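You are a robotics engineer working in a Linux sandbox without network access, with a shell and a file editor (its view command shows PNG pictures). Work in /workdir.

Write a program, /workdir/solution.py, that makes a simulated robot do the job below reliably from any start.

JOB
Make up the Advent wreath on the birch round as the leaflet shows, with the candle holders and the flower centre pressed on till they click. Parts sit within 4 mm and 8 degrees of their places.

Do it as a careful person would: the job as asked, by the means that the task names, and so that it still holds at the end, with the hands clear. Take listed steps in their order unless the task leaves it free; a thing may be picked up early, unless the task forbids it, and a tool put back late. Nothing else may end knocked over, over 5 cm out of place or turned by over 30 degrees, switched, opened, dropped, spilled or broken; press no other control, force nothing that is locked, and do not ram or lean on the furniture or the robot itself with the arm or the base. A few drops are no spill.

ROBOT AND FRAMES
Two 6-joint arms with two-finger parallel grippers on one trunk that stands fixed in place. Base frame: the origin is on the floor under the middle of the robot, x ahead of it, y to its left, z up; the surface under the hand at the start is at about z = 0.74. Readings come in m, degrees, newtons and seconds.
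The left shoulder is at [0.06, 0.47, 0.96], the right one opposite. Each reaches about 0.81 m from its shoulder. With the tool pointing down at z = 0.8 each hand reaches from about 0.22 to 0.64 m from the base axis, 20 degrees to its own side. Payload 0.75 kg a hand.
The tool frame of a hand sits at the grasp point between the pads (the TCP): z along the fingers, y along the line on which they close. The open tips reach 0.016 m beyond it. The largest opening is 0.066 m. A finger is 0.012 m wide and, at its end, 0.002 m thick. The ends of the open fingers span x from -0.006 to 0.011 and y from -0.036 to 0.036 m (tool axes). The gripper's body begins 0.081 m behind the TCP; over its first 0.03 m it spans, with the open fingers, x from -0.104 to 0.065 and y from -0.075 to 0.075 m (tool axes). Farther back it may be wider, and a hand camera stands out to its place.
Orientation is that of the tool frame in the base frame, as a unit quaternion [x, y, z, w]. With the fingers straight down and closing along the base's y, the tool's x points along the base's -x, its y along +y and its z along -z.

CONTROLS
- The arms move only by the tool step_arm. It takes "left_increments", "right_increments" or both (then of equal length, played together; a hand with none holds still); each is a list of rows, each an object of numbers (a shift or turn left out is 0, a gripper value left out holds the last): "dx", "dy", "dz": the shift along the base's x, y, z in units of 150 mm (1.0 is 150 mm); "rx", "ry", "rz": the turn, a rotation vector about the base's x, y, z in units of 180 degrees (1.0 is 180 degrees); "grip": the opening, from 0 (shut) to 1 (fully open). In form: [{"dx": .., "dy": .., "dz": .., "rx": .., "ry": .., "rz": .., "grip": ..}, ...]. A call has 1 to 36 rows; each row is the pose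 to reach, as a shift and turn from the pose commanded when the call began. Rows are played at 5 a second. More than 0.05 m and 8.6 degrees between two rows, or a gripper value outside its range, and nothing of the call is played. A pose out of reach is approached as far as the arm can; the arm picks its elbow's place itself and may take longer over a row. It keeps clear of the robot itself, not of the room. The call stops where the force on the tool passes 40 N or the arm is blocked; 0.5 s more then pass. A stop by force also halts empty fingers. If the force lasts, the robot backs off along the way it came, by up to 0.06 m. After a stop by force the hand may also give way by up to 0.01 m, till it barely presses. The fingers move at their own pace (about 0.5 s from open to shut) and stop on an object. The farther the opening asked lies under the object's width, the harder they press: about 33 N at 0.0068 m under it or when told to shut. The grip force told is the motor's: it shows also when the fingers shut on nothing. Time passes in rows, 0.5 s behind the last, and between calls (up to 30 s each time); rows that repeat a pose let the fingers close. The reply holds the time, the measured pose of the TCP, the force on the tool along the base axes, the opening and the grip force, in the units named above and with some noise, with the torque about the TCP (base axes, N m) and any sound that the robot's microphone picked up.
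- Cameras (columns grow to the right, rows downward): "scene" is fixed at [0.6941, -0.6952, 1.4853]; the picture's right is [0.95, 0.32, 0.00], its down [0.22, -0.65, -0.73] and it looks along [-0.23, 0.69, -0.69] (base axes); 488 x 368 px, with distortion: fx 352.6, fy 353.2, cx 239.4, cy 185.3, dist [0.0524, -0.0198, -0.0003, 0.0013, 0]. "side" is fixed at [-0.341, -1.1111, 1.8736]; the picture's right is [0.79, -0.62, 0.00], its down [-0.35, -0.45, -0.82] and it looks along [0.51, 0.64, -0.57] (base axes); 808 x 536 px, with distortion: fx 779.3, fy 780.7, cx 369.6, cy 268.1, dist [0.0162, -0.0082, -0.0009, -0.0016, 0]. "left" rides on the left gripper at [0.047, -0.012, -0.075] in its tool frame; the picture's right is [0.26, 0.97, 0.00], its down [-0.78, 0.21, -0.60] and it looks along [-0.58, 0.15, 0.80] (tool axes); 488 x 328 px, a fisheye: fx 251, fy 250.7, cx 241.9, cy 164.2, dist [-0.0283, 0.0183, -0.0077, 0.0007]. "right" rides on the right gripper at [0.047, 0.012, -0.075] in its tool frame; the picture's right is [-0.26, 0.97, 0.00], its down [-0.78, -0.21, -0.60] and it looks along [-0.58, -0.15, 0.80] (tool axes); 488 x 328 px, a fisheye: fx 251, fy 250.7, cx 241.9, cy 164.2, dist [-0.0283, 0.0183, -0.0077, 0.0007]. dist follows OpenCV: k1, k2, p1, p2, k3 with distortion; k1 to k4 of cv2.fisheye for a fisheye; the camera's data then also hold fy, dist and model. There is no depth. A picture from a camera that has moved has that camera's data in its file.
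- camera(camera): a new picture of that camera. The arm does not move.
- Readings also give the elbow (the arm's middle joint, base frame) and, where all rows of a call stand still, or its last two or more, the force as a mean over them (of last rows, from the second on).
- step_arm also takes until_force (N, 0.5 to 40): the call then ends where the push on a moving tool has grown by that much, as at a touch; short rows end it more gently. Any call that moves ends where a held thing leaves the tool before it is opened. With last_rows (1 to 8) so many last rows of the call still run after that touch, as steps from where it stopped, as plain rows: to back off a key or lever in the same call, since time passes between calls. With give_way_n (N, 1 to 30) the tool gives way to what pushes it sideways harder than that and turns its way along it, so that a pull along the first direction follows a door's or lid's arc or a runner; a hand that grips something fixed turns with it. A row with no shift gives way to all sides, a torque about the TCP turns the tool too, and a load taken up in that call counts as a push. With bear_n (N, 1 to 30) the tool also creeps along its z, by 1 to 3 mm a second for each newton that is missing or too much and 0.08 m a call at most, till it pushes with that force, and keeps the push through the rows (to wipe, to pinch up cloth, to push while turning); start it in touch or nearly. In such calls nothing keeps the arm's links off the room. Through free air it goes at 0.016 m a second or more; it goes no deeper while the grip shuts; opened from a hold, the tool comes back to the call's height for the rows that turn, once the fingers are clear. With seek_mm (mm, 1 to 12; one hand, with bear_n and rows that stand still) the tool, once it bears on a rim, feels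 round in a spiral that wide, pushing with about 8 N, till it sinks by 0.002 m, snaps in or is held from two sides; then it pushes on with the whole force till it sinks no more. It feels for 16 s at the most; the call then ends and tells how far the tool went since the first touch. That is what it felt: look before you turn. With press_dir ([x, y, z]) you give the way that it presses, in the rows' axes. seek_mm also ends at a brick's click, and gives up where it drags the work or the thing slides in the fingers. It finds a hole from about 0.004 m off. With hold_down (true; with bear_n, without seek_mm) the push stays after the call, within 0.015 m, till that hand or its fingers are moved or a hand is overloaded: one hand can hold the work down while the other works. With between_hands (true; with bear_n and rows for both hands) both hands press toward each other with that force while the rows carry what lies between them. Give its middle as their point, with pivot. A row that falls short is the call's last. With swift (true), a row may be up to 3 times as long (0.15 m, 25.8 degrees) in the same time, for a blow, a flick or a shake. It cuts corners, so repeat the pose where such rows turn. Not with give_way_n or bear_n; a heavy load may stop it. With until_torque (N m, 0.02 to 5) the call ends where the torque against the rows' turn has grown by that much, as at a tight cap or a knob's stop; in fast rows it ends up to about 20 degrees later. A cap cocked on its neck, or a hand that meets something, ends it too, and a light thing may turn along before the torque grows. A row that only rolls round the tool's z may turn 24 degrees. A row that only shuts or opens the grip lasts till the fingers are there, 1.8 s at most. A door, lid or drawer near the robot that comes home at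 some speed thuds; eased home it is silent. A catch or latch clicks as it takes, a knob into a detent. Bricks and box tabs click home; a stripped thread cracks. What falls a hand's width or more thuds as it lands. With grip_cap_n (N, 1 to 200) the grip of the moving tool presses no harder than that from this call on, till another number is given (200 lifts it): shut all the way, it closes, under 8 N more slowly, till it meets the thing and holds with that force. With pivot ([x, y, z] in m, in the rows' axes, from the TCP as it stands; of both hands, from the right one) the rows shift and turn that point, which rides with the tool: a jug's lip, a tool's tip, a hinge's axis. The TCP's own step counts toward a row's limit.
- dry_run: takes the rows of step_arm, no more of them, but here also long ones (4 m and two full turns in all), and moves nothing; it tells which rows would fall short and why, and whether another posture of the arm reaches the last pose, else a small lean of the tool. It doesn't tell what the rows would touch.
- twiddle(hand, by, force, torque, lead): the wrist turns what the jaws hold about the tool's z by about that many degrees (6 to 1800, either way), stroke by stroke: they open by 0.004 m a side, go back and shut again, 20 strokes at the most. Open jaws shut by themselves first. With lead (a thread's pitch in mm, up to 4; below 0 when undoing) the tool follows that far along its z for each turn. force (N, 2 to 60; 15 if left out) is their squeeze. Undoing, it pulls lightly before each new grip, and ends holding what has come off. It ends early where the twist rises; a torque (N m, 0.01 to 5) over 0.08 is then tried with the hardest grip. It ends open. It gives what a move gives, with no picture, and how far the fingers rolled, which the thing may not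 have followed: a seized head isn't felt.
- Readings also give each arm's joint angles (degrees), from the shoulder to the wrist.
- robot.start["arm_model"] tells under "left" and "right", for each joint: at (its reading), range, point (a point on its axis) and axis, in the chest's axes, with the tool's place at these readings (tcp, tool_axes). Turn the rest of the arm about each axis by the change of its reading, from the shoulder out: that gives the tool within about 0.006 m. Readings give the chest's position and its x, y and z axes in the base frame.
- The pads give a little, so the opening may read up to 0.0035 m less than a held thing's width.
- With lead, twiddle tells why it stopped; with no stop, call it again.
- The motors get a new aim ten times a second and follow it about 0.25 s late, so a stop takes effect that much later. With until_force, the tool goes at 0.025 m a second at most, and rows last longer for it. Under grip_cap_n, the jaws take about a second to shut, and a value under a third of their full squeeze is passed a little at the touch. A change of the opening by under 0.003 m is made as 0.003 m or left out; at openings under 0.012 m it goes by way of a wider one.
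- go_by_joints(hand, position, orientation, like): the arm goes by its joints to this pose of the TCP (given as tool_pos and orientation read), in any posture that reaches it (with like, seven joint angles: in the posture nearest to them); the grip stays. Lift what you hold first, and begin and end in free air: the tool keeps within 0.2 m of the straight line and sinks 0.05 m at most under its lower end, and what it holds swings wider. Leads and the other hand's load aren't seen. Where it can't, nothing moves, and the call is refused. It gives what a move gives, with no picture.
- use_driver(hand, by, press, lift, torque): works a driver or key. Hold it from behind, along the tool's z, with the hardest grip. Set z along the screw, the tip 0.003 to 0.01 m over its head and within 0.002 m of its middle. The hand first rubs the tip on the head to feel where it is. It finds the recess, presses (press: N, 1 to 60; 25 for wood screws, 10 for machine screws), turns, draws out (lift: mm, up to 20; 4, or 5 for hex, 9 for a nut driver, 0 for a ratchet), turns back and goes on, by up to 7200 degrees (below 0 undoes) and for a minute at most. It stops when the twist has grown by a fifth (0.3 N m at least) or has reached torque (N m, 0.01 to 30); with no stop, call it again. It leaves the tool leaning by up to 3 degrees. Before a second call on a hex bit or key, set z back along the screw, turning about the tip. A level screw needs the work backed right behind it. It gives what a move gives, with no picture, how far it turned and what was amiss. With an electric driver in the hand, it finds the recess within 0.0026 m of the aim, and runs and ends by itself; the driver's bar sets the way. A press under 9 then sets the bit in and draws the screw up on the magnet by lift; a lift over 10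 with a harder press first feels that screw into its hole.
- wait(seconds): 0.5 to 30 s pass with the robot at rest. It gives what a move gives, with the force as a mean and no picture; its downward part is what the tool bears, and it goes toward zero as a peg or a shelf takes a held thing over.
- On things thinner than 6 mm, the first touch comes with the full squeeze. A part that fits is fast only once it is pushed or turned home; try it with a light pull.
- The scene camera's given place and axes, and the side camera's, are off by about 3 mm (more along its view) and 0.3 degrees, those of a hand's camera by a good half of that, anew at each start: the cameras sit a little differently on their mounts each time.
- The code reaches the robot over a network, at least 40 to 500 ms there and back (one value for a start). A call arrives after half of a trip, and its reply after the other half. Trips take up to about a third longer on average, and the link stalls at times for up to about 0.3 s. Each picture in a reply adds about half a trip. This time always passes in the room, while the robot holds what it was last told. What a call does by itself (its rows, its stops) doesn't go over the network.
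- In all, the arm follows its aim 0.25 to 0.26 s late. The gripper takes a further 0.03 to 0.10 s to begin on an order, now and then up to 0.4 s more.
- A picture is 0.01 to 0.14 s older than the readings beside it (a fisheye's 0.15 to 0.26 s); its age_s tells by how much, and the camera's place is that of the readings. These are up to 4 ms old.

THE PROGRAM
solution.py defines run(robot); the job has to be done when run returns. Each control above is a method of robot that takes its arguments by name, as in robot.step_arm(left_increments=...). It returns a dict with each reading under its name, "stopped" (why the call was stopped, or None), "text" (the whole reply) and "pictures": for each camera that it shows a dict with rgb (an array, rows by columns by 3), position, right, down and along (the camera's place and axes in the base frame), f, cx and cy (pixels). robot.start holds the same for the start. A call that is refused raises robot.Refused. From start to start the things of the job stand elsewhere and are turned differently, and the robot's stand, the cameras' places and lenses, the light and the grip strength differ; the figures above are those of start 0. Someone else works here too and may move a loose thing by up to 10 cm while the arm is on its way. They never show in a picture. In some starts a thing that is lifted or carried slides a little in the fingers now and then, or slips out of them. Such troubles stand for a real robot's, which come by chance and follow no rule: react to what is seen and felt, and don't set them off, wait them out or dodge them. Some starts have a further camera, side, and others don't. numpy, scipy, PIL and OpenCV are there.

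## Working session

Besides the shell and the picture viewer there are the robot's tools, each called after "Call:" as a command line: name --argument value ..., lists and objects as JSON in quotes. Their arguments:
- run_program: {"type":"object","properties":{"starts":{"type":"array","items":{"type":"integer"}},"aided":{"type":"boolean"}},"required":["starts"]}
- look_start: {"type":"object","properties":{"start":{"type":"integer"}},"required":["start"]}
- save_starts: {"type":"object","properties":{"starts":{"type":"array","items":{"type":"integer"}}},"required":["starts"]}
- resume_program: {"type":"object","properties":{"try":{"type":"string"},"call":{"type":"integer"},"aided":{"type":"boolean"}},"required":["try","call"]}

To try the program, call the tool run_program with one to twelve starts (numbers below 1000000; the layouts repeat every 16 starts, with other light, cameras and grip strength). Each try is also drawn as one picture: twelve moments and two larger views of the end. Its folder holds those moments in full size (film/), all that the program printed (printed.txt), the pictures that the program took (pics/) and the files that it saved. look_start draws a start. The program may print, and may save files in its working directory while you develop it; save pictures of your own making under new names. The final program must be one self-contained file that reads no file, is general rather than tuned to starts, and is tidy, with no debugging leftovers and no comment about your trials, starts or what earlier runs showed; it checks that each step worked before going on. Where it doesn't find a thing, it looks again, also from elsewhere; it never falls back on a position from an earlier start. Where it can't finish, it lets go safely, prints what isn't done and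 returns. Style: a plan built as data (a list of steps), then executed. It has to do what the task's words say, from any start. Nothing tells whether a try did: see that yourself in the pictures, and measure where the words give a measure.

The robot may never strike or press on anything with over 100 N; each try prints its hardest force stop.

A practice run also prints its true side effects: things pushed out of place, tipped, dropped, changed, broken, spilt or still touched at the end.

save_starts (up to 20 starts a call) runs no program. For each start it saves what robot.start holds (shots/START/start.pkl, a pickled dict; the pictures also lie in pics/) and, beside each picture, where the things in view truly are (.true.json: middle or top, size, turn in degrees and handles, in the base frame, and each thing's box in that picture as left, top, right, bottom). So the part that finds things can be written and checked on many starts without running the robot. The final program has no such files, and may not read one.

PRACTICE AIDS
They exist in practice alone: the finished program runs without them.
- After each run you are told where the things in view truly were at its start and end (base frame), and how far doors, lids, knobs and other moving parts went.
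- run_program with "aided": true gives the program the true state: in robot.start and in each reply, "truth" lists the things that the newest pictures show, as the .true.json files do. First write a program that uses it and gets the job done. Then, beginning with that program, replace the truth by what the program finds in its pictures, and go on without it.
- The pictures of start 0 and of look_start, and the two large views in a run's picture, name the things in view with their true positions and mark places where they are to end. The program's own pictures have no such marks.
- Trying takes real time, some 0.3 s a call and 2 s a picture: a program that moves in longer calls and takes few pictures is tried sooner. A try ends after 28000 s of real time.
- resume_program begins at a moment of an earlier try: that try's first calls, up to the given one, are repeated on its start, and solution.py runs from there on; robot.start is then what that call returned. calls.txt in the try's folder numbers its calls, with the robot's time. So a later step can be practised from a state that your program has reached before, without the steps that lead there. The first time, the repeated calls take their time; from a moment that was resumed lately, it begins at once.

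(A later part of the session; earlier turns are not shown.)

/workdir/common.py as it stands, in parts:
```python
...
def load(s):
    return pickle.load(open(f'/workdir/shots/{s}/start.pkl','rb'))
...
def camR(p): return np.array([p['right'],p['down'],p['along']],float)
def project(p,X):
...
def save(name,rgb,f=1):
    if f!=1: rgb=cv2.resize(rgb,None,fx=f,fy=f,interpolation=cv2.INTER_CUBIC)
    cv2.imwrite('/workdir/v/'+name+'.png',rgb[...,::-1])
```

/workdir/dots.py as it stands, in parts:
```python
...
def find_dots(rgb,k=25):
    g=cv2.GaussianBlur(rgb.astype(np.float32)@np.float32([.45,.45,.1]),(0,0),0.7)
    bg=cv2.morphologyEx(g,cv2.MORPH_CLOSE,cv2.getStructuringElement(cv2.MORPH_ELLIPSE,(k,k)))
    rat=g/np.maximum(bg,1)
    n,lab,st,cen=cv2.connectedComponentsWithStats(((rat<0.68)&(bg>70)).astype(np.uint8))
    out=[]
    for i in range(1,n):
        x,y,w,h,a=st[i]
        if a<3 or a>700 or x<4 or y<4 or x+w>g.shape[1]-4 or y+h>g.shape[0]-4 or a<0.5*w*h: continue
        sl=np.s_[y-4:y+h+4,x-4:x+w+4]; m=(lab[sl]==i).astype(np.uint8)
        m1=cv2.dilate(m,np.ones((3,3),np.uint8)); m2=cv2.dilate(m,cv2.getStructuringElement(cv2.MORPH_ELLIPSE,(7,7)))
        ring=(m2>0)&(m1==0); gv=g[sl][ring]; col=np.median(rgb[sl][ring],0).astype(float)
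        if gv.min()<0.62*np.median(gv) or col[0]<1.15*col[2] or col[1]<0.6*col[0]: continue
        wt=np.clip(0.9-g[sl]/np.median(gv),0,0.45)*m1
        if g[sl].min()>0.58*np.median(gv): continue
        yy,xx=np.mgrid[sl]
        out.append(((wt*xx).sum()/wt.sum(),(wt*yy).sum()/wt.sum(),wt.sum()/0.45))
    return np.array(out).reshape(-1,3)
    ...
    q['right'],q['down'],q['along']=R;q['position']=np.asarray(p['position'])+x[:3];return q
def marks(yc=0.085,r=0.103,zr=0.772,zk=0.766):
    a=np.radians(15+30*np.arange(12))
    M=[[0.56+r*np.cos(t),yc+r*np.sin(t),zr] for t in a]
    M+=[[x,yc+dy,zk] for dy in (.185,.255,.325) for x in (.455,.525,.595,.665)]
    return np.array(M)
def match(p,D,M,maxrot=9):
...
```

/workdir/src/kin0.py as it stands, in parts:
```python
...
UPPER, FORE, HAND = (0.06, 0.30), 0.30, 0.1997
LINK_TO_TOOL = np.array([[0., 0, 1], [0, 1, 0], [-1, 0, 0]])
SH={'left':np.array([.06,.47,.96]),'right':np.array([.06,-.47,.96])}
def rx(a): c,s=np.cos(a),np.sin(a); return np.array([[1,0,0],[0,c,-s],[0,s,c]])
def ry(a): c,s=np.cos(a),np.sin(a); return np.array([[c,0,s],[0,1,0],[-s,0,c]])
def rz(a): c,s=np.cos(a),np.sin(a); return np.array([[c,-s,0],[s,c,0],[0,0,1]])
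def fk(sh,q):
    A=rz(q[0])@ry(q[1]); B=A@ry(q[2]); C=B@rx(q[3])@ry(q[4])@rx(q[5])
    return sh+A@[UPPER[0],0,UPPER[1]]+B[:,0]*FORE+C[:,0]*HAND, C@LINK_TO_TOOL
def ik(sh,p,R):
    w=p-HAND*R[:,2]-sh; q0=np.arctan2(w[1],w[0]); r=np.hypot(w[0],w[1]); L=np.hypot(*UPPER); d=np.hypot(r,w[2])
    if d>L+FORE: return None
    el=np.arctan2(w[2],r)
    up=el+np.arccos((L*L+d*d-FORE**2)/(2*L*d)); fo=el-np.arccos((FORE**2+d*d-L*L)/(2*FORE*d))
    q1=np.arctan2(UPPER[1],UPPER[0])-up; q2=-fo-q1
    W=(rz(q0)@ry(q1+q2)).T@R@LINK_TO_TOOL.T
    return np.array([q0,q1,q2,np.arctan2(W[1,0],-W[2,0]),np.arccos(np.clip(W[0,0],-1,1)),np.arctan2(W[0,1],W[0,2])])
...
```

Call:
run_program --starts '[0,1,3,4]'

```text
start 0: the program ran to its end; ended at 213 s after 180 calls; force stops 0; side effects: none; picture: runs/004_start0/film.png
truly, at the start (base frame, m): red candle middle [0.455, -0.11, 0.8], turned -90.0 degrees; pine cone pick middle [0.455, 0.34, 0.779], turned -90.0 degrees; bauble pick middle [0.406, 0.462, 0.775], turned 30.0 degrees; red candle middle [0.525, -0.11, 0.8], turned -90.0 degrees; pine cone pick middle [0.525, 0.34, 0.779], turned -90.0 degrees; bauble pick middle [0.525, 0.41, 0.779], turned -90.0 degrees; red candle middle [0.595, -0.11, 0.8], turned -90.0 degrees; pine cone pick middle [0.577, 0.494, 0.775], turned -30.0 degrees; bauble pick middle [0.595, 0.376, 0.77], turned -179.0 degrees; red candle middle [0.665, -0.11, 0.8], turned -90.0 degrees; pine cone pick middle [0.752, 0.346, 0.759], turned -117.0 degrees; bauble pick middle [0.697, 0.42, 0.775], turned -176.0 degrees; green leaf whorl middle [0.728, -0.262, 0.753], turned 177.0 degrees; red petal whorl middle [0.475, -0.303, 0.754], turned 159.0 degrees; candle holder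 middle [0.369, 0.227, 0.758], turned -135.0 degrees; candle holder middle [0.374, 0.316, 0.758], turned 128.0 degrees
truly, at the end (base frame, m): red candle middle [0.455, -0.11, 0.8], turned -90.0 degrees; pine cone pick middle [0.455, 0.34, 0.779], turned -90.0 degrees; bauble pick middle [0.406, 0.462, 0.775], turned 30.0 degrees; red candle middle [0.525, -0.11, 0.8], turned -90.0 degrees; pine cone pick middle [0.525, 0.34, 0.779], turned -90.0 degrees; bauble pick middle [0.525, 0.41, 0.779], turned -90.0 degrees; red candle middle [0.595, -0.11, 0.8], turned -90.0 degrees; pine cone pick middle [0.577, 0.494, 0.775], turned -30.0 degrees; bauble pick middle [0.595, 0.376, 0.77], turned -179.0 degrees; red candle middle [0.665, -0.11, 0.8], turned -90.0 degrees; pine cone pick middle [0.752, 0.346, 0.759], turned -117.0 degrees; bauble pick middle [0.697, 0.42, 0.775], turned -176.0 degrees; green leaf whorl middle [0.728, -0.262, 0.753], turned 178.0 degrees; red petal whorl middle [0.475, -0.303, 0.754], turned 159.0 degrees; candle holder middle [0.369, 0.227, 0.758], turned -135.0 degrees; candle holder middle [0.374, 0.316, 0.758], turned 128.0 degrees
go right [ 0.3  -0.5   0.98] err [ 0.2  1.5 -5.2] dq [ 0.37  1.28 -0.05 -0.02  0.18  0.26] None 2.2 [4.1, 0.3, 1.7] 0.0661 0.0 []
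time 49.034085273742676
go left [0.62 0.08 0.87] err [ -5.8   2.1 -12.6] dq [-0.11  0.43  0.85 -0.2   0.58  0.12] None 67.9 [-7.8, 4.7, 2.0] 0.0661 0.0 []
go left [0.39 0.08 0.87] err [ -0.6   3.3 -23.9] dq [ 0.22  2.69 -0.01 -0.07 -0.53  0.27] None 143.3 [6.8, -7.2, -2.4] 0.0661 0.1 []
go left [0.39  0.08  0.775] err [-0.4  2.  -3. ] dq [ 0.09  0.42 -0.16  0.05  0.41  0.1 ] None 146.0 [0.7, -0.1, 2.5] 0.0 25.3 []
go left [0.46  0.08  0.775] err [-10.   -2.   -5.2] dq [-0.84  0.05  0.98 -0.08  0.05 -0.38] None 152.0 [-13.1, 7.5, 5.4] 0.0 25.1 []
go left [0.42  0.078 0.77 ] err [14.8  7.  -5.9] dq [ 1.47  1.45 -1.66  0.58 -0.07  0.45] None 153.2 [10.0, -7.7, 2.9] 0.0 25.3 []
go left [0.42  0.078 0.87 ] err [  5.3   8.3 -25.3] dq [ 0.93  2.91 -0.34  0.27 -0.32  0.35] None 154.9 [0.0, 0.1, -3.9] 0.0655 0.2 []
go left [0.39 0.08 0.9 ] err [ -1.1   3.  -22.4] dq [ 0.16  2.81 -0.53 -0.14  0.67  0.24] None 156.2 [6.2, -6.6, -0.2] 0.0655 0.1 []
go left [0.3  0.5  0.98] err [ 2.1 -0.9 -4.7] dq [-0.46  1.4  -0.21  0.24 -0.16 -0.53] None 158.6 [5.0, -0.4, 0.8] 0.0655 0.1 []
time 157.0038595199585

start 1: the program ran to its end; ended at 207 s after 180 calls; force stops 0; side effects: none; picture: runs/004_start1/film.png
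truly, at the start (base frame, m): red candle middle [0.455, -0.11, 0.8], turned -90.0 degrees; pine cone pick middle [0.381, 0.31, 0.758], turned 40.0 degrees; bauble pick middle [0.439, 0.508, 0.767], turned 66.0 degrees; red candle middle [0.525, -0.11, 0.8], turned -90.0 degrees; pine cone pick middle [0.303, 0.391, 0.76], turned -91.0 degrees; bauble pick middle [0.525, 0.41, 0.779], turned -90.0 degrees; red candle middle [0.595, -0.11, 0.8], turned -90.0 degrees; pine cone pick middle [0.706, 0.33, 0.775], turned 87.0 degrees; bauble pick middle [0.606, 0.365, 0.775], turned 167.0 degrees; red candle middle [0.665, -0.11, 0.8], turned -90.0 degrees; pine cone pick middle [0.577, 0.504, 0.767], turned 154.0 degrees; bauble pick middle [0.659, 0.476, 0.775], turned 40.0 degrees; green leaf whorl middle [0.712, -0.265, 0.754], turned 40.0 degrees; red petal whorl middle [0.475, -0.217, 0.754], turned -90.0 degrees; candle holder middle [0.423, 0.267, 0.762], turned -85.0 degrees; candle holder middle [0.525, 0.27, 0.771], turned -90.0 degrees
truly, at the end (base frame, m): red candle middle [0.455, -0.11, 0.8], turned -90.0 degrees; pine cone pick middle [0.381, 0.31, 0.758], turned 40.0 degrees; bauble pick middle [0.439, 0.508, 0.767], turned 66.0 degrees; red candle middle [0.525, -0.11, 0.8], turned -90.0 degrees; pine cone pick middle [0.303, 0.391, 0.76], turned -91.0 degrees; bauble pick middle [0.525, 0.41, 0.779], turned -90.0 degrees; red candle middle [0.595, -0.11, 0.8], turned -90.0 degrees; pine cone pick middle [0.706, 0.33, 0.775], turned 87.0 degrees; bauble pick middle [0.606, 0.365, 0.775], turned 167.0 degrees; red candle middle [0.665, -0.11, 0.8], turned -90.0 degrees; pine cone pick middle [0.577, 0.504, 0.767], turned 154.0 degrees; bauble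 pick middle [0.659, 0.476, 0.775], turned 40.0 degrees; green leaf whorl middle [0.712, -0.265, 0.754], turned 40.0 degrees; red petal whorl middle [0.475, -0.217, 0.754], turned -90.0 degrees; candle holder middle [0.423, 0.267, 0.762], turned -85.0 degrees; candle holder middle [0.525, 0.27, 0.771], turned -90.0 degrees
go right [ 0.3  -0.5   0.98] err [-0.5  0.4 -4.1] dq [ 0.05  1.02 -0.07  0.04  0.35  0.03] None 2.1 [4.5, -0.1, 1.3] 0.0659 0.1 []
time 48.79169750213623
go left [0.62 0.08 0.87] err [ -5.6   1.9 -11.4] dq [-0.19  0.32  0.91  0.32  0.45 -0.43] None 63.6 [-6.9, 5.3, 1.6] 0.0659 0.1 []
go left [0.39 0.08 0.87] err [ -0.7   3.3 -24.8] dq [ 0.19  2.85 -0.12 -0.02 -0.42  0.12] None 138.4 [7.1, -6.5, -1.6] 0.0659 0.1 []
go left [0.39  0.08  0.775] err [-1.1  1.4 -1.2] dq [ 0.01 -0.03  0.32 -0.   -0.04 -0.22] None 141.1 [1.5, -0.4, 2.1] 0.0 25.2 []
go left [0.46  0.08  0.775] err [-9.8 -0.1 -5.7] dq [-0.58 -0.09  1.36 -0.4  -0.06 -0.4 ] None 146.9 [-12.4, 8.9, 4.3] 0.0 25.3 []
go left [0.42  0.08  0.769] err [13.6  5.9 -6.3] dq [ 1.34  1.46 -1.59  0.46 -0.19  0.52] None 148.1 [9.8, -6.8, 6.6] 0.0 25.4 []
go left [0.42  0.08  0.869] err [  1.9   4.8 -24.6] dq [ 0.43  3.01 -0.66  0.22  0.    0.42] None 149.6 [-1.0, -0.4, -3.6] 0.0658 0.0 []
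go left [0.39 0.08 0.9 ] err [ -0.9   3.4 -24. ] dq [ 0.23  2.94 -0.46 -0.22  0.54  0.34] None 150.9 [5.2, -6.6, -1.6] 0.0658 0.0 []
go left [0.3  0.5  0.98] err [ 2.   0.3 -5.3] dq [-0.24  1.52 -0.19  0.33 -0.2  -0.11] None 153.2 [5.7, -0.2, 1.8] 0.0658 0.1 []
time 154.2519383430481

start 3: the program ran to its end; ended at 191 s after 180 calls; force stops 0; side effects: none; picture: runs/004_start3/film.png
truly, at the start (base frame, m): red candle middle [0.455, -0.11, 0.8], turned -90.0 degrees; pine cone pick middle [0.328, 0.384, 0.76], turned 170.0 degrees; bauble pick middle [0.421, 0.45, 0.775], turned 45.0 degrees; red candle middle [0.525, -0.11, 0.8], turned -90.0 degrees; pine cone pick middle [0.363, 0.273, 0.767], turned 3.0 degrees; bauble pick middle [0.525, 0.41, 0.779], turned -90.0 degrees; red candle middle [0.595, -0.11, 0.8], turned -90.0 degrees; pine cone pick middle [0.576, 0.464, 0.775], turned -66.0 degrees; bauble pick middle [0.639, 0.447, 0.775], turned 100.0 degrees; red candle middle [0.665, -0.11, 0.8], turned -90.0 degrees; pine cone pick middle [0.59, 0.375, 0.769], turned -152.0 degrees; bauble pick middle [0.705, 0.448, 0.775], turned 152.0 degrees; green leaf whorl middle [0.71, -0.267, 0.754], turned 143.0 degrees; red petal whorl middle [0.475, -0.218, 0.754], turned -90.0 degrees; candle holder middle [0.363, 0.206, 0.758], turned -106.0 degrees; candle holder middle [0.46, 0.24, 0.762], turned 12.0 degrees
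truly, at the end (base frame, m): red candle middle [0.455, -0.11, 0.8], turned -90.0 degrees; pine cone pick middle [0.328, 0.384, 0.76], turned 170.0 degrees; bauble pick middle [0.421, 0.45, 0.775], turned 45.0 degrees; red candle middle [0.525, -0.11, 0.8], turned -90.0 degrees; pine cone pick middle [0.363, 0.273, 0.767], turned 3.0 degrees; bauble pick middle [0.525, 0.41, 0.779], turned -90.0 degrees; red candle middle [0.595, -0.11, 0.8], turned -90.0 degrees; pine cone pick middle [0.576, 0.464, 0.775], turned -66.0 degrees; bauble pick middle [0.639, 0.447, 0.775], turned 100.0 degrees; red candle middle [0.665, -0.11, 0.8], turned -90.0 degrees; pine cone pick middle [0.59, 0.375, 0.769], turned -152.0 degrees; bauble pick middle [0.705, 0.448, 0.775], turned 152.0 degrees; green leaf whorl middle [0.71, -0.267, 0.754], turned 143.0 degrees; red petal whorl middle [0.475, -0.218, 0.754], turned -90.0 degrees; candle holder middle [0.363, 0.206, 0.758], turned -106.0 degrees; candle holder middle [0.46, 0.24, 0.762], turned 12.0 degrees
go right [ 0.3  -0.5   0.98] err [ 0.5  0.6 -5.4] dq [ 0.37  1.43 -0.14 -0.29  0.19  0.35] None 2.2 [4.8, -0.4, 0.4] 0.0661 0.0 []
time 45.00338363647461
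go left [0.62 0.08 0.87] err [ -5.6   2.  -12.3] dq [-0.17  0.43  0.82  0.26  0.55 -0.11] None 59.4 [-7.0, 4.1, 0.9] 0.0661 0.0 []
go left [0.39 0.08 0.87] err [ -1.1   2.7 -23. ] dq [ 0.07  2.61 -0.05  0.08 -0.46 -0.03] None 127.3 [5.4, -5.7, -1.2] 0.0661 0.0 []
go left [0.39  0.08  0.775] err [-1.3  2.3 -2.3] dq [ 0.08  0.17  0.18 -0.07  0.26 -0.11] None 130.0 [0.9, -1.2, 2.2] 0.0 18.5 []
go left [0.46  0.08  0.775] err [-9.9 -2.5 -4.8] dq [-0.85 -0.02  1.03 -0.15 -0.08 -0.41] None 135.6 [-12.2, 7.4, 5.2] 0.0 18.1 []
go left [0.42  0.078 0.77 ] err [13.1  8.4 -9.7] dq [ 1.51  1.89 -1.72  0.38  0.23  0.51] None 136.5 [9.9, -6.5, 2.4] 0.0 17.9 []
go left [0.42  0.078 0.87 ] err [  3.9   7.  -24.9] dq [ 0.8   2.79 -0.22  0.05 -0.42  0.48] None 138.0 [-0.7, 0.6, -3.5] 0.0661 0.1 []
go left [0.39 0.08 0.9 ] err [ -1.3   4.  -21.3] dq [ 0.12  2.49 -0.19  0.13  0.53  0.09] None 139.2 [5.2, -5.3, -1.3] 0.0661 0.1 []
go left [0.3  0.5  0.98] err [ 1.4 -0.2 -4. ] dq [-0.23  1.16 -0.15  0.18 -0.08 -0.16] None 141.3 [4.3, 0.7, 1.0] 0.0661 0.1 []
time 143.4554386138916

start 4: the program ran to its end; ended at 180 s after 180 calls; force stops 0; side effects: none; picture: runs/004_start4/film.png
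truly, at the start (base frame, m): red candle middle [0.455, -0.11, 0.8], turned -90.0 degrees; pine cone pick middle [0.455, 0.34, 0.779], turned -90.0 degrees; bauble pick middle [0.476, 0.495, 0.775], turned -41.0 degrees; red candle middle [0.525, -0.11, 0.8], turned -90.0 degrees; pine cone pick middle [0.53, 0.307, 0.77], turned 46.0 degrees; bauble pick middle [0.402, 0.322, 0.775], turned -15.0 degrees; red candle middle [0.595, -0.11, 0.8], turned -90.0 degrees; pine cone pick middle [0.717, 0.471, 0.775], turned 75.0 degrees; bauble pick middle [0.578, 0.445, 0.775], turned 180.0 degrees; red candle middle [0.665, -0.11, 0.8], turned -90.0 degrees; pine cone pick middle [0.652, 0.479, 0.775], turned 145.0 degrees; bauble pick middle [0.583, 0.52, 0.767], turned 148.0 degrees; green leaf whorl middle [0.628, -0.314, 0.754], turned -83.0 degrees; red petal whorl middle [0.475, -0.218, 0.754], turned -90.0 degrees; candle holder middle [0.455, 0.27, 0.771], turned -90.0 degrees; candle holder middle [0.378, 0.227, 0.758], turned -74.0 degrees
truly, at the end (base frame, m): red candle middle [0.455, -0.11, 0.8], turned -90.0 degrees; pine cone pick middle [0.455, 0.34, 0.779], turned -90.0 degrees; bauble pick middle [0.476, 0.495, 0.775], turned -41.0 degrees; red candle middle [0.525, -0.11, 0.8], turned -90.0 degrees; pine cone pick middle [0.53, 0.307, 0.77], turned 46.0 degrees; bauble pick middle [0.402, 0.322, 0.775], turned -15.0 degrees; red candle middle [0.595, -0.11, 0.8], turned -90.0 degrees; pine cone pick middle [0.717, 0.471, 0.775], turned 75.0 degrees; bauble pick middle [0.578, 0.445, 0.775], turned 180.0 degrees; red candle middle [0.665, -0.11, 0.8], turned -90.0 degrees; pine cone pick middle [0.652, 0.479, 0.775], turned 145.0 degrees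; bauble pick middle [0.583, 0.52, 0.767], turned 148.0 degrees; green leaf whorl middle [0.628, -0.314, 0.754], turned -83.0 degrees; red petal whorl middle [0.475, -0.218, 0.754], turned -90.0 degrees; candle holder middle [0.455, 0.27, 0.771], turned -90.0 degrees; candle holder middle [0.378, 0.227, 0.758], turned -74.0 degrees
go right [ 0.3  -0.5   0.98] err [-0.1  1.  -4.3] dq [ 0.43  1.15 -0.14 -0.27  0.36  0.17] None 2.0 [3.4, -0.5, 1.1] 0.0659 0.0 []
time 43.95931911468506
go left [0.62 0.08 0.87] err [ -5.7   2.6 -12.2] dq [-0.12  0.38  0.83  0.15  0.73 -0.02] None 56.5 [-7.9, 4.9, 1.2] 0.0659 0.1 []
go left [0.39 0.08 0.87] err [ -0.4   3.4 -24.6] dq [ 0.24  2.93 -0.31 -0.08 -0.21  0.19] None 119.9 [7.4, -6.1, -2.3] 0.0659 0.1 []
go left [0.39  0.08  0.775] err [-0.6  1.5 -2.1] dq [-0.02  0.34 -0.2   0.23  0.48 -0.32] None 122.5 [0.6, -1.2, 2.5] 0.0 24.9 []
go left [0.46  0.08  0.775] err [-10.4  -2.7  -3.7] dq [-0.94 -0.14  1.05 -0.04  0.07 -0.64] None 127.9 [-11.3, 8.2, 5.4] 0.0 24.7 []
go left [0.42  0.077 0.771] err [14.3  7.6 -9. ] dq [ 1.47  1.98 -2.05  0.6   0.31  0.48] None 129.0 [9.5, -7.2, 5.2] 0.0 24.8 []
go left [0.42  0.077 0.871] err [  3.3   9.2 -28.5] dq [ 0.86  2.73  0.63  0.22 -1.01  0.44] None 130.3 [-1.8, 1.1, -3.0] 0.0657 0.0 []
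go left [0.39 0.08 0.9 ] err [ -1.    2.9 -23.1] dq [ 0.3   2.8  -0.39 -0.56  0.39  0.81] None 131.5 [6.0, -6.9, -0.5] 0.0657 0.0 []
go left [0.3  0.5  0.98] err [ 1.7 -1.1 -4.3] dq [-0.28  1.31 -0.22 -0.05 -0.02 -0.13] None 133.5 [4.8, 0.3, 0.0] 0.0657 0.1 []
time 138.15395092964172
```

```bash
cd /workdir; ls runs; cut -c1-330 runs/*4_start0/printed.txt
```

```text
002_start0
003_start0
004_start0
004_start1
004_start3
004_start4
go right [ 0.3  -0.5   0.98] err [ 0.2  1.5 -5.2] dq [ 0.37  1.28 -0.05 -0.02  0.18  0.26] None 2.2 [4.1, 0.3, 1.7] 0.0661 0.0 []
time 49.034085273742676
go left [0.62 0.08 0.87] err [ -5.8   2.1 -12.6] dq [-0.11  0.43  0.85 -0.2   0.58  0.12] None 67.9 [-7.8, 4.7, 2.0] 0.0661 0.0 []
go left [0.39 0.08 0.87] err [ -0.6   3.3 -23.9] dq [ 0.22  2.69 -0.01 -0.07 -0.53  0.27] None 143.3 [6.8, -7.2, -2.4] 0.0661 0.1 []
go left [0.39  0.08  0.775] err [-0.4  2.  -3. ] dq [ 0.09  0.42 -0.16  0.05  0.41  0.1 ] None 146.0 [0.7, -0.1, 2.5] 0.0 25.3 []
go left [0.46  0.08  0.775] err [-10.   -2.   -5.2] dq [-0.84  0.05  0.98 -0.08  0.05 -0.38] None 152.0 [-13.1, 7.5, 5.4] 0.0 25.1 []
go left [0.42  0.078 0.77 ] err [14.8  7.  -5.9] dq [ 1.47  1.45 -1.66  0.58 -0.07  0.45] None 153.2 [10.0, -7.7, 2.9] 0.0 25.3 []
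go left [0.42  0.078 0.87 ] err [  5.3   8.3 -25.3] dq [ 0.93  2.91 -0.34  0.27 -0.32  0.35] None 154.9 [0.0, 0.1, -3.9] 0.0655 0.2 []
go left [0.39 0.08 0.9 ] err [ -1.1   3.  -22.4] dq [ 0.16  2.81 -0.53 -0.14  0.67  0.24] None 156.2 [6.2, -6.6, -0.2] 0.0655 0.1 []
go left [0.3  0.5  0.98] err [ 2.1 -0.9 -4.7] dq [-0.46  1.4  -0.21  0.24 -0.16 -0.53] None 158.6 [5.0, -0.4, 0.8] 0.0655 0.1 []
time 157.0038595199585
```

```bash
cd /workdir; cat > t2.py <<'E'
from dots import *
exec(open('src/kin0.py').read())
import matplotlib
E
python3 t2.py; cat > t2.py <<'E'
from dots import *
exec(open('src/kin0.py').read())
np.set_printoptions(precision=2,suppress=True,linewidth=220)
for s in (0,3):
    L=pickle.load(open(f'runs/004_start{s}/log.pkl','rb'))
    G=[l for l in L if l[0]=='go' and l[1]=='left'][22:22+81]
    Q=np.degrees([ik(SH['left'],l[2],l[3]) for l in G]); Mq=np.degrees([ik(SH['left'],np.array(l[4]['left_tool_pos']),Rot.from_quat(l[4]['left_orientation']).as_matrix()) for l in G])
    J=np.array([l[4]['left_joint angles'] for l in G])[:,[0,1,3,4,5,6]]*[-1,1,1,1,1,1]-[0,0,90,0,0,0]
    print(Q[0],Mq[0],J[0])
    for j in range(5):
        sl=slice(1+16*j,17+16*j)
        if s==0: print(j,'cmd',Q[sl,j]-Q[0,j])
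        print(j,'mea',J[sl,j]-Q[0,j])
    print('others during elbow', (J[33:49]-Q[0]).std(0))
L=pickle.load(open(f'runs/004_start0/log.pkl','rb'))
P=[l[2] for l in L if l[0]=='pic']
save('a',np.hstack([p['rgb'][::-1,::-1] for p in P[22:25]]))
E
python3 t2.py
```

```text
[-34.85  48.49 -29.92  -0.    29.44   0.  ] [-34.96  48.92 -29.07  -0.2   30.02   0.12] [-35.   49.  -29.1   0.3  30.1  -0.3]
0 cmd [ 0.1  0.2  0.3  0.4  0.5  0.7  0.9  1.2  1.5  1.2  0.9  0.6  0.3  0.  -0.3  0. ]
0 mea [ 0.05  0.05  0.15  0.25  0.35  0.45  0.75  1.15  1.35  1.35  1.25  0.75  0.45  0.15 -0.05 -0.05]
1 cmd [ 0.2  0.4  0.6  0.8  1.   1.4  1.8  2.4  3.   2.4  1.8  1.2  0.6  0.  -0.6  0. ]
1 mea [0.81 0.91 1.01 1.11 1.31 1.81 2.21 2.91 3.51 3.51 3.51 3.51 3.51 3.21 2.41 2.31]
2 cmd [ 0.2  0.4  0.6  0.8  1.   1.4  1.8  2.4  3.   2.4  1.8  1.2  0.6  0.  -0.6  0. ]
2 mea [0.42 0.42 0.82 0.82 1.22 1.32 1.62 2.32 3.12 3.12 2.42 2.12 1.72 1.12 0.32 0.32]
3 cmd [ 0.2  0.4  0.6  0.8  1.   1.4  1.8  2.4  3.   2.4  1.8  1.2  0.6 -0.  -0.6 -0. ]
3 mea [-0.2 -0.5 -0.5 -0.9 -0.9 -2.  -1.4 -2.2 -3.3 -2.7 -1.4 -1.3 -1.4 -0.5  0.3  0.1]
4 cmd [ 0.2  0.4  0.6  0.8  1.   1.4  1.8  2.4  3.   2.4  1.8  1.2  0.6 -0.  -0.6 -0. ]
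4 mea [ 0.16  0.16  0.26  0.26  0.96  1.36  1.76  1.76  2.66  2.66  2.26  1.86  1.36  0.66 -0.24 -0.14]
others during elbow [0.05 0.08 0.92 0.29 0.14 0.29]
[-34.85  48.49 -29.92  -0.    29.44   0.  ] [-35.03  48.92 -29.1    0.26  29.99  -0.11] [-35.1  49.  -29.2  -0.4  30.1   0.2]
0 mea [-0.15 -0.05  0.05  0.15  0.35  0.45  0.75  0.95  1.35  1.35  1.15  0.85  0.55  0.25 -0.05 -0.05]
1 mea [0.91 0.91 1.21 1.41 1.41 1.81 2.31 2.81 3.51 3.71 3.71 3.71 3.61 2.91 2.41 2.41]
2 mea [ 0.22  0.72  0.82  0.82  1.22  1.52  2.02  2.42  3.02  2.92  2.32  1.92  0.72  0.42 -0.38 -0.18]
3 mea [-0.3 -0.3 -0.7 -0.7 -1.2 -1.7 -2.1 -2.  -3.1 -2.2 -2.  -1.  -1.1 -0.3  0.2  0.3]
4 mea [-0.04 -0.04  0.76  0.76  0.76  1.26  1.26  2.36  3.26  2.46  2.16  1.46  0.66  0.66  0.06  0.06]
others during elbow [0.   0.07 1.03 0.28 0.26 0.34]Traceback (most recent call last):
  File "/workdir/t2.py", line 3, in <module>
    import matplotlib
ModuleNotFoundError: No module named 'matplotlib'
```

View /workdir/v/a.png

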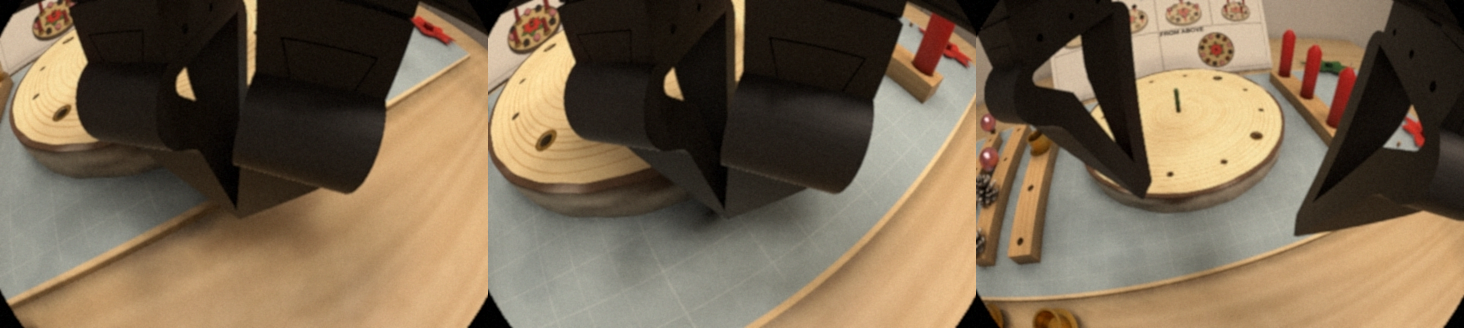

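```bash
cd /workdir
sed -i 's/def marks(yc=0.085,r=0.103/def marks(yc=0.08,r=0.1025/; s/for dy in (.185,.255,.325)/for dy in (.19,.26,.33)/; s/        if g\[sl\].min()>0.58\*np.median(gv): continue/        if g[sl].min()>0.58*np.median(gv) or wt.sum()<=0: continue/' dots.py
cat > t3.py <<'E'
from dots import *
import sys
out={}
for s in (0,1,3,4):
    L=pickle.load(open(f'runs/004_start{s}/log.pkl','rb'))
    P=[];last={}
    for l in L:
        if l[0]=='go': last[l[1]]=l
        else: P.append((l,last[l[1]]))
    for h,PP in (('left',P[:22]),('right',P[25:])):
        M=marks();obs=[]
        for l,g in PP:
            p=l[2];D=find_dots(p['rgb']);m=match(p,D,M[:12] if h=='left' else M[:12]+[.025,0,0],maxrot=10 if h=='left' else 13)
            if m is None or len(m[1])<5: continue
            x,i,j=m
            MM=M.copy()
            if h=='right': MM[:12,0]+=.025
            q={k:v for k,v in p.items() if k!='rgb'}
            obs.append(dict(p=q,rd=l[3],x=x,D=D,i=i,j=j,cmd=(g[2],g[3])))
        out[s,h]=obs;print(s,h,len(obs),[len(o['i']) for o in obs])
pickle.dump(out,open('cal.pkl','wb'))
E
time python3 t3.py; grep -o "left hand out of reach.*" runs/003_start0/printed.txt | cut -c1-300
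```

```text
0 left 17 [6, 5, 6, 9, 8, 7, 9, 9, 5, 7, 8, 6, 6, 8, 5, 6, 9]
0 right 19 [9, 9, 9, 7, 7, 5, 10, 10, 6, 6, 7, 8, 8, 8, 8, 7, 7, 6, 8]
1 left 19 [6, 7, 6, 9, 10, 8, 9, 9, 5, 7, 5, 9, 6, 7, 9, 5, 6, 10, 5]
1 right 18 [5, 7, 5, 9, 6, 7, 5, 7, 6, 6, 6, 5, 7, 6, 7, 7, 7, 5]
3 left 21 [6, 6, 6, 8, 10, 7, 9, 9, 6, 5, 7, 5, 10, 5, 7, 10, 6, 5, 6, 9, 5]
3 right 21 [5, 9, 6, 10, 7, 7, 5, 5, 8, 8, 6, 8, 7, 7, 6, 8, 9, 5, 8, 5, 7]
4 left 20 [6, 6, 6, 9, 9, 8, 9, 9, 6, 7, 5, 9, 7, 7, 9, 6, 5, 7, 9, 5]
4 right 19 [7, 6, 9, 7, 7, 5, 5, 7, 7, 6, 6, 6, 6, 6, 7, 7, 5, 6, 7]
left hand out of reach, approached as far as the arm can: row 1 (row 1: the arm can't take that pose from this posture; short by 0.008 m and 5.0 degrees)"]
real	0m13.919s
user	0m12.453s
sys	0m0.425s
```

```bash
cd /workdir; cat > t4.py <<'E'
from dots import *
exec(open('src/kin0.py').read())
np.set_printoptions(precision=2,suppress=True,linewidth=220)
C=pickle.load(open('cal.pkl','rb'))
def chain(sh,q):
    A0=rz(q[0]);A=A0@ry(q[1]);B=A@ry(q[2]);B2=B@rx(q[3]);B3=B2@ry(q[4]);Cc=B3@rx(q[5])
    e=sh+A@[.06,0,.3];w=e+B[:,0]*.3;t=w+Cc[:,0]*HAND
    return [sh,sh,e,w,w,w],[A0[:,2],A[:,1],B[:,1],B[:,0],B3[:,1],B3[:,0]],e,w,t,Cc@LINK_TO_TOOL
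def grav(sh,q):
    P,Ax,e,w,t,R=chain(sh,q)
    masses=[(1,.8,(sh+e)/2+.0),(2,.75,(e+w)/2),(5,.75,w+R@[-.012,0,.085])]
    return np.array([sum(Ax[j]@np.cross(c-P[j],[0,0,-9.81*m]) for k,m,c in masses if k>=j) for j in range(6)])
def world(z,h):
    M=marks();c=np.array([.56,.08,0]);M[:12]=(M[:12]-c)@rz(z[2]).T+c+[z[0],z[1],0];return M
def campose(o,h,x,use):
    sh=SH[h];p=np.array(o['rd'][h+'_tool_pos']);R=Rot.from_quat(o['rd'][h+'_orientation']).as_matrix()
    if 'q' not in o: o['q']=ik(sh,p,R);o['g']=grav(sh,o['q']);o['lag']=ik(sh,*o['cmd'])-o['q']
    q=o['q'];g=o['g']
    dq=x[:6]+x[12:18]*g+x[18:24]*np.tanh(g/.05)+x[24:30]*o['lag']
    p1,R1=fk(sh,q+dq);p0,R0=fk(sh,q);dR=R1@R0.T
    Rb=Rot.from_rotvec(np.r_[x[33:35],0]).as_matrix()
    c=o['p'];pos=p1+dR@(c['position']-p0)+R1@x[6:9];Rc=camR(c)@dR.T@Rot.from_rotvec(R1@x[9:12]).as_matrix().T
    pos=sh+Rb@(pos-sh)+x[30:33];Rc=Rc@Rb.T
    d=dict(c);d['position']=pos;d['right'],d['down'],d['along']=Rc
    return d
d=np.radians(1)
base=np.r_[[3*d]*6,[.002]*3,[.2*d]*3,[1e-9]*23]
var={'off':[],'flex':[(12,18,[1e-9,.5*d,.5*d,2*d,2*d,2*d])],'flex+back':[(12,18,[1e-9,.5*d,.5*d,2*d,2*d,2*d]),(18,24,[1e-9,1e-9,1e-9,d,d,d])],'flex+back+lag':[(12,18,[1e-9,.5*d,.5*d,2*d,2*d,2*d]),(18,24,[1e-9,1e-9,1e-9,d,d,d]),(24,30,[.5]*6)],'all':[(12,18,[1e-9,.5*d,.5*d,2*d,2*d,2*d]),(18,24,[1e-9,1e-9,1e-9,d,d,d]),(24,30,[.5]*6),(30,35,[.003]*3+[.3*d]*2)]}
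if __name__=='__main__':
  for (s,h),obs in C.items():
    for name,v in var.items():
        sg=base.copy()
        for a,b,w in v: sg[a:b]=w
        on=sg>1e-8
        def full(y): x=np.zeros(35);x[on]=y[3:]*sg[on];return x
        def res(y):
            M=world(y[:3]*[.01,.01,.05]+[.025*(h=='right'),0,0],h);x=full(y)
            return np.r_[np.concatenate([(project(campose(o,h,x,0),M[o['j']])-o['D'][o['i'],:2]).ravel()/.5 for o in obs]),y[3:],y[:3]*(10 if h=='left' else .5)]
        r=least_squares(res,np.zeros(3+on.sum()),loss='soft_l1',max_nfev=15);x=full(r.x);e=r.fun[:-len(r.x)]*.5
        print(s,h,name,'mad %.2f p95 %.2f'%(np.median(abs(e))*1.48,np.percentile(abs(e),95)),*(('\n    off',np.degrees(x[:6]),'cam',x[6:9]*1000,np.degrees(x[9:12]),'flex',np.degrees(x[13:18]),'back',np.degrees(x[21:24]),'lag',x[24:30],'base',x[30:33]*1000,np.degrees(x[33:]),r.x[:3]) if name=='all' else ()))
E
time python3 t4.py
```

```text
0 left off mad 0.25 p95 0.68
0 left flex mad 0.24 p95 0.58
0 left flex+back mad 0.25 p95 0.61
0 left flex+back+lag mad 0.24 p95 0.58
0 left all mad 0.21 p95 0.59 
    off [-0.03  0.07  0.04  0.39  0.55  1.47] cam [ 1.05 -0.73 -1.75] [-0.03 -0.14  0.01] flex [ 0.01  0.01  0.17 -0.18  0.  ] back [0.02 0.05 0.02] lag [-0.03  0.    0.02 -0.   -0.01 -0.04] base [ 2.45 -1.25 -3.23] [-0.01 -0.29] [-0.02  0.01  0.01]
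0 right off mad 0.19 p95 0.37
0 right flex mad 0.15 p95 0.39
0 right flex+back mad 0.16 p95 0.38
0 right flex+back+lag mad 0.16 p95 0.38
0 right all mad 0.14 p95 0.34 
    off [ 2.34  0.32 -1.04 -5.79 -1.03  3.15] cam [-2.37 -0.78  1.39] [-0.03 -0.05  0.01] flex [ 0.01  0.13 -0.15 -0.2   0.05] back [ 0.02 -0.12  0.28] lag [ 0.01  0.    0.   -0.04  0.01 -0.06] base [-0.21  0.02 -6.5 ] [-0.  -0.1] [ 1.05 -0.08  0.42]
1 left off mad 0.22 p95 0.66
1 left flex mad 0.20 p95 0.62
1 left flex+back mad 0.20 p95 0.61
1 left flex+back+lag mad 0.18 p95 0.64
1 left all mad 0.17 p95 0.59 
    off [ 0.87 -0.16  0.16 -2.61  0.06  2.56] cam [-0.99  0.41  1.02] [-0.07 -0.2   0.01] flex [ 0.02 -0.01 -0.03 -0.25 -0.05] back [-0.    0.04 -0.24] lag [-0.01 -0.    0.   -0.    0.04  0.1 ] base [ 0.3  -0.22 -4.74] [-0.06 -0.26] [-0.  0. -0.]
1 right off mad 0.22 p95 0.41
1 right flex mad 0.20 p95 0.39
1 right flex+back mad 0.21 p95 0.38
1 right flex+back+lag mad 0.20 p95 0.38
1 right all mad 0.16 p95 0.31 
    off [ 0.36 -0.1  -0.15  0.52 -1.08  0.45] cam [-4.01 -0.82  0.63] [-0.01 -0.07  0.  ] flex [-0.01  0.11  0.11 -0.11 -0.03] back [ 0.01 -0.08 -0.17] lag [-0.01 -0.   -0.    0.01 -0.    0.01] base [-0.11 -0.05 -3.21] [0.35 0.08] [0.51 0.23 0.29]
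3 left off mad 0.23 p95 0.63
3 left flex mad 0.22 p95 0.62
3 left flex+back mad 0.22 p95 0.57
3 left flex+back+lag mad 0.22 p95 0.57
3 left all mad 0.20 p95 0.51 
    off [ 2.06 -0.49  0.47 -5.88 -0.33 -2.27] cam [-0.11  0.59 -1.11] [-0.17 -0.08 -0.01] flex [ 0.03  0.1   0.04 -0.11 -0.07] back [ 0.03 -0.01 -0.35] lag [-0.04  0.    0.01 -0.02  0.01 -0.01] base [ 1.68  1.25 -2.49] [-0.38 -0.34] [-0.02 -0.01  0.07]
3 right off mad 0.25 p95 0.50
3 right flex mad 0.23 p95 0.47
3 right flex+back mad 0.25 p95 0.50
3 right flex+back+lag mad 0.20 p95 0.43
3 right all mad 0.17 p95 0.35 
    off [-0.86  0.46 -0.01  4.74 -1.16 -0.73] cam [ 0.18 -1.31 -0.12] [-0.29 -0.39  0.01] flex [ 0.   -0.07 -0.23  0.03 -0.03] back [ 0.   -0.21 -0.14] lag [-0.16  0.02 -0.03 -0.23 -0.03 -0.13] base [-0.11 -0.15 -2.81] [ 0.03 -0.45] [0.48 0.71 0.59]
4 left off mad 0.29 p95 0.75
4 left flex mad 0.25 p95 0.74
4 left flex+back mad 0.25 p95 0.72
4 left flex+back+lag mad 0.22 p95 0.73
4 left all mad 0.20 p95 0.64 
    off [-0.04 -0.22 -0.5   0.36  0.43  2.65] cam [ 3.77 -1.01 -1.95] [-0.1  -0.18  0.01] flex [0.01 0.21 0.82 0.38 0.03] back [-0.01 -0.03  0.13] lag [-0.03 -0.    0.01  0.01  0.03  0.09] base [ 1.68 -1.87 -0.88] [-0.25  0.13] [-0.02  0.02 -0.01]
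4 right off mad 0.19 p95 0.36
4 right flex mad 0.19 p95 0.36
4 right flex+back mad 0.19 p95 0.36
4 right flex+back+lag mad 0.17 p95 0.33
4 right all mad 0.16 p95 0.33 
    off [-0.91 -0.1  -0.41  4.34 -0.09 -0.34] cam [-0.31  0.04 -0.23] [-0.06 -0.16 -0.  ] flex [ 0.01  0.07 -0.42 -0.12 -0.06] back [ 0.02 -0.15 -0.3 ] lag [-0.05  0.   -0.01 -0.09 -0.03  0.02] base [-0.08 -0.13 -3.34] [0.2  0.01] [0.38 0.6  0.65]
real	0m34.870s
user	0m44.938s
sys	0m0.120s
```

```bash
cd /workdir
cat > t5.py <<'E'
from t4 import *
import glob
R=[]
for f in sorted(glob.glob('runs/004_start*/log.pkl')):
    L=pickle.load(open(f,'rb'));prev={};n=0
    for l in L:
        if l[0]!='go': continue
        h=l[1];q=ik(SH[h],l[2],l[3]);m=ik(SH[h],np.array(l[4][h+'_tool_pos']),Rot.from_quat(l[4][h+'_orientation']).as_matrix());n+=1
        if h in prev and (n<24 or h=='right'): R.append((q-prev[h],m-q,grav(SH[h],m),f))
        prev[h]=q
D=np.degrees([r[0] for r in R]);E=np.degrees([r[1] for r in R]);G=np.array([r[2] for r in R])
for j in range(6):
    ok=abs(D[:,j])>4;s=np.sign(D[ok,j]);g=G[ok,j]
    A=np.c_[g,s,s*abs(g),np.ones(len(s))];c=np.linalg.lstsq(A,E[ok,j],rcond=None)[0];r=E[ok,j]-A@c
    print(j,c,'res+',r[s>0].std(),'res-',r[s<0].std(),'g',g.min(),g.max())
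# geometry
keys=[k for k in C]
for k in keys:
  for o in C[k]: campose(o,k[1],np.zeros(35),0)
sg=base[:12]
def res(y):
    out=[]
    for n,k in enumerate(keys):
        z=y[5+15*n:20+15*n];x=np.zeros(35);x[:12]=z[3:]*sg
        x[13:15]=y[3:5]*d
        M=marks(r=.1025+y[0]/1000,zr=.775+y[1]/1000);c=np.array([.56,.08,0]);M[[1,4,7,10],:2]+=y[2]/102.5*(M[[1,4,7,10],:2]-c[:2])
        w=z[:3]*[.01,.01,.05]+[.025*(k[1]=='right'),0,0];M[:12]=(M[:12]-c)@rz(w[2]).T+c+[w[0],w[1],0]
        out+=[np.clip((project(campose(o,k[1],x,0),M[o['j']])-o['D'][o['i'],:2]).ravel()/.25,-50,50) for o in C[k]]+[z[3:],z[:3]*(10 if k[1]=='left' else .5)]
    return np.concatenate(out)
from scipy.sparse import lil_matrix
y=np.zeros(5+15*8);r0=res(y);S=lil_matrix((len(r0),len(y)));S[:,:5]=1;a=0
for n,k in enumerate(keys):
    m=sum(2*len(o['i']) for o in C[k])+15;S[a:a+m,5+15*n:20+15*n]=1;a+=m
from scipy.optimize._numdiff import approx_derivative
for it in range(14):
    r=res(y);J=approx_derivative(res,y,method='2-point',sparsity=S).toarray();w=1/np.sqrt(1+(r/(2 if it>4 else 30))**2)
    y=y-np.linalg.lstsq(J*w[:,None],r*w,rcond=None)[0]
print(y[:5],np.sqrt(np.diag(np.linalg.inv(J.T@J)))[:5],np.median(abs(r))*1.48*.25)
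for n,k in enumerate(keys): z=y[5+15*n:20+15*n];print(k,np.degrees(z[3:9]*sg[:6]),z[9:12]*2,z[12:]*.2)
E
time python3 t5.py
```

```text
0 [ 0.   -0.12  0.    0.02] res+ 0.39401791885840537 res- 0.19183679653120442 g 0.0 0.0
1 [ 0.35 -0.62 -0.1  -1.4 ] res+ 0.5859667635747946 res- 0.45795820656659614 g 3.063819553883481 8.607466849182167
2 [ 0.24 -1.02  0.16 -0.36] res+ 0.5583275962553683 res- 0.9256797425384017 g 2.7126975938108497 3.573147981982249
3 [-1.84  0.08 -2.43 -0.  ] res+ 0.41773908879885996 res- 0.7257724062183143 g -0.3593174204559936 0.30830621382732
4 [-0.82 -0.58  1.    0.29] res+ 0.7329913113754957 res- 0.6088564143635125 g -0.02584680247155751 0.3525434337865481
5 [-135.2    -0.19  -52.31    0.08] res+ 0.6506427527955931 res- 0.42188352902443044 g -0.005220798044185836 0.004637736989851004
[ 0.53  0.47 -0.07  0.01 -0.  ] [0.03 0.26 0.02 0.   0.01] 0.1880997140780532
(0, 'left') [-0.06 -0.24  0.2   0.42  0.44  1.45] [ 1.08 -0.65 -2.95] [-0.08 -0.09 -0.01]
(0, 'right') [ 2.36  0.29 -0.48 -5.81 -1.36  3.2 ] [-1.51 -0.67  2.43] [ 0.04 -0.05  0.01]
(1, 'left') [ 0.87 -0.26  0.11 -2.6  -0.02  2.51] [-0.63  0.35  1.21] [-0.17 -0.26  0.01]
(1, 'right') [ 0.41 -0.53  0.31  0.54 -1.28  0.5 ] [-4.03 -1.25  0.23] [-0.16  0.03  0.  ]
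(3, 'left') [ 2.25 -0.7   0.42 -5.94 -0.04 -2.23] [ 0.81  0.81 -1.96] [-0.12 -0.21 -0.  ]
(3, 'right') [-0.85 -0.09 -0.22  4.69 -1.29 -0.73] [ 0.17 -1.04 -0.33] [-0.1  -0.32  0.01]
(4, 'left') [-0.11 -0.26  0.    0.34  0.48  2.66] [ 3.95 -0.78 -4.92] [-0.04  0.    0.02]
(4, 'right') [-0.89 -0.35 -0.12  4.36 -0.25 -0.34] [-0.18 -0.17 -0.38] [-0.13 -0.16  0.  ]
real	0m10.250s
user	0m10.105s
sys	0m0.309s
```

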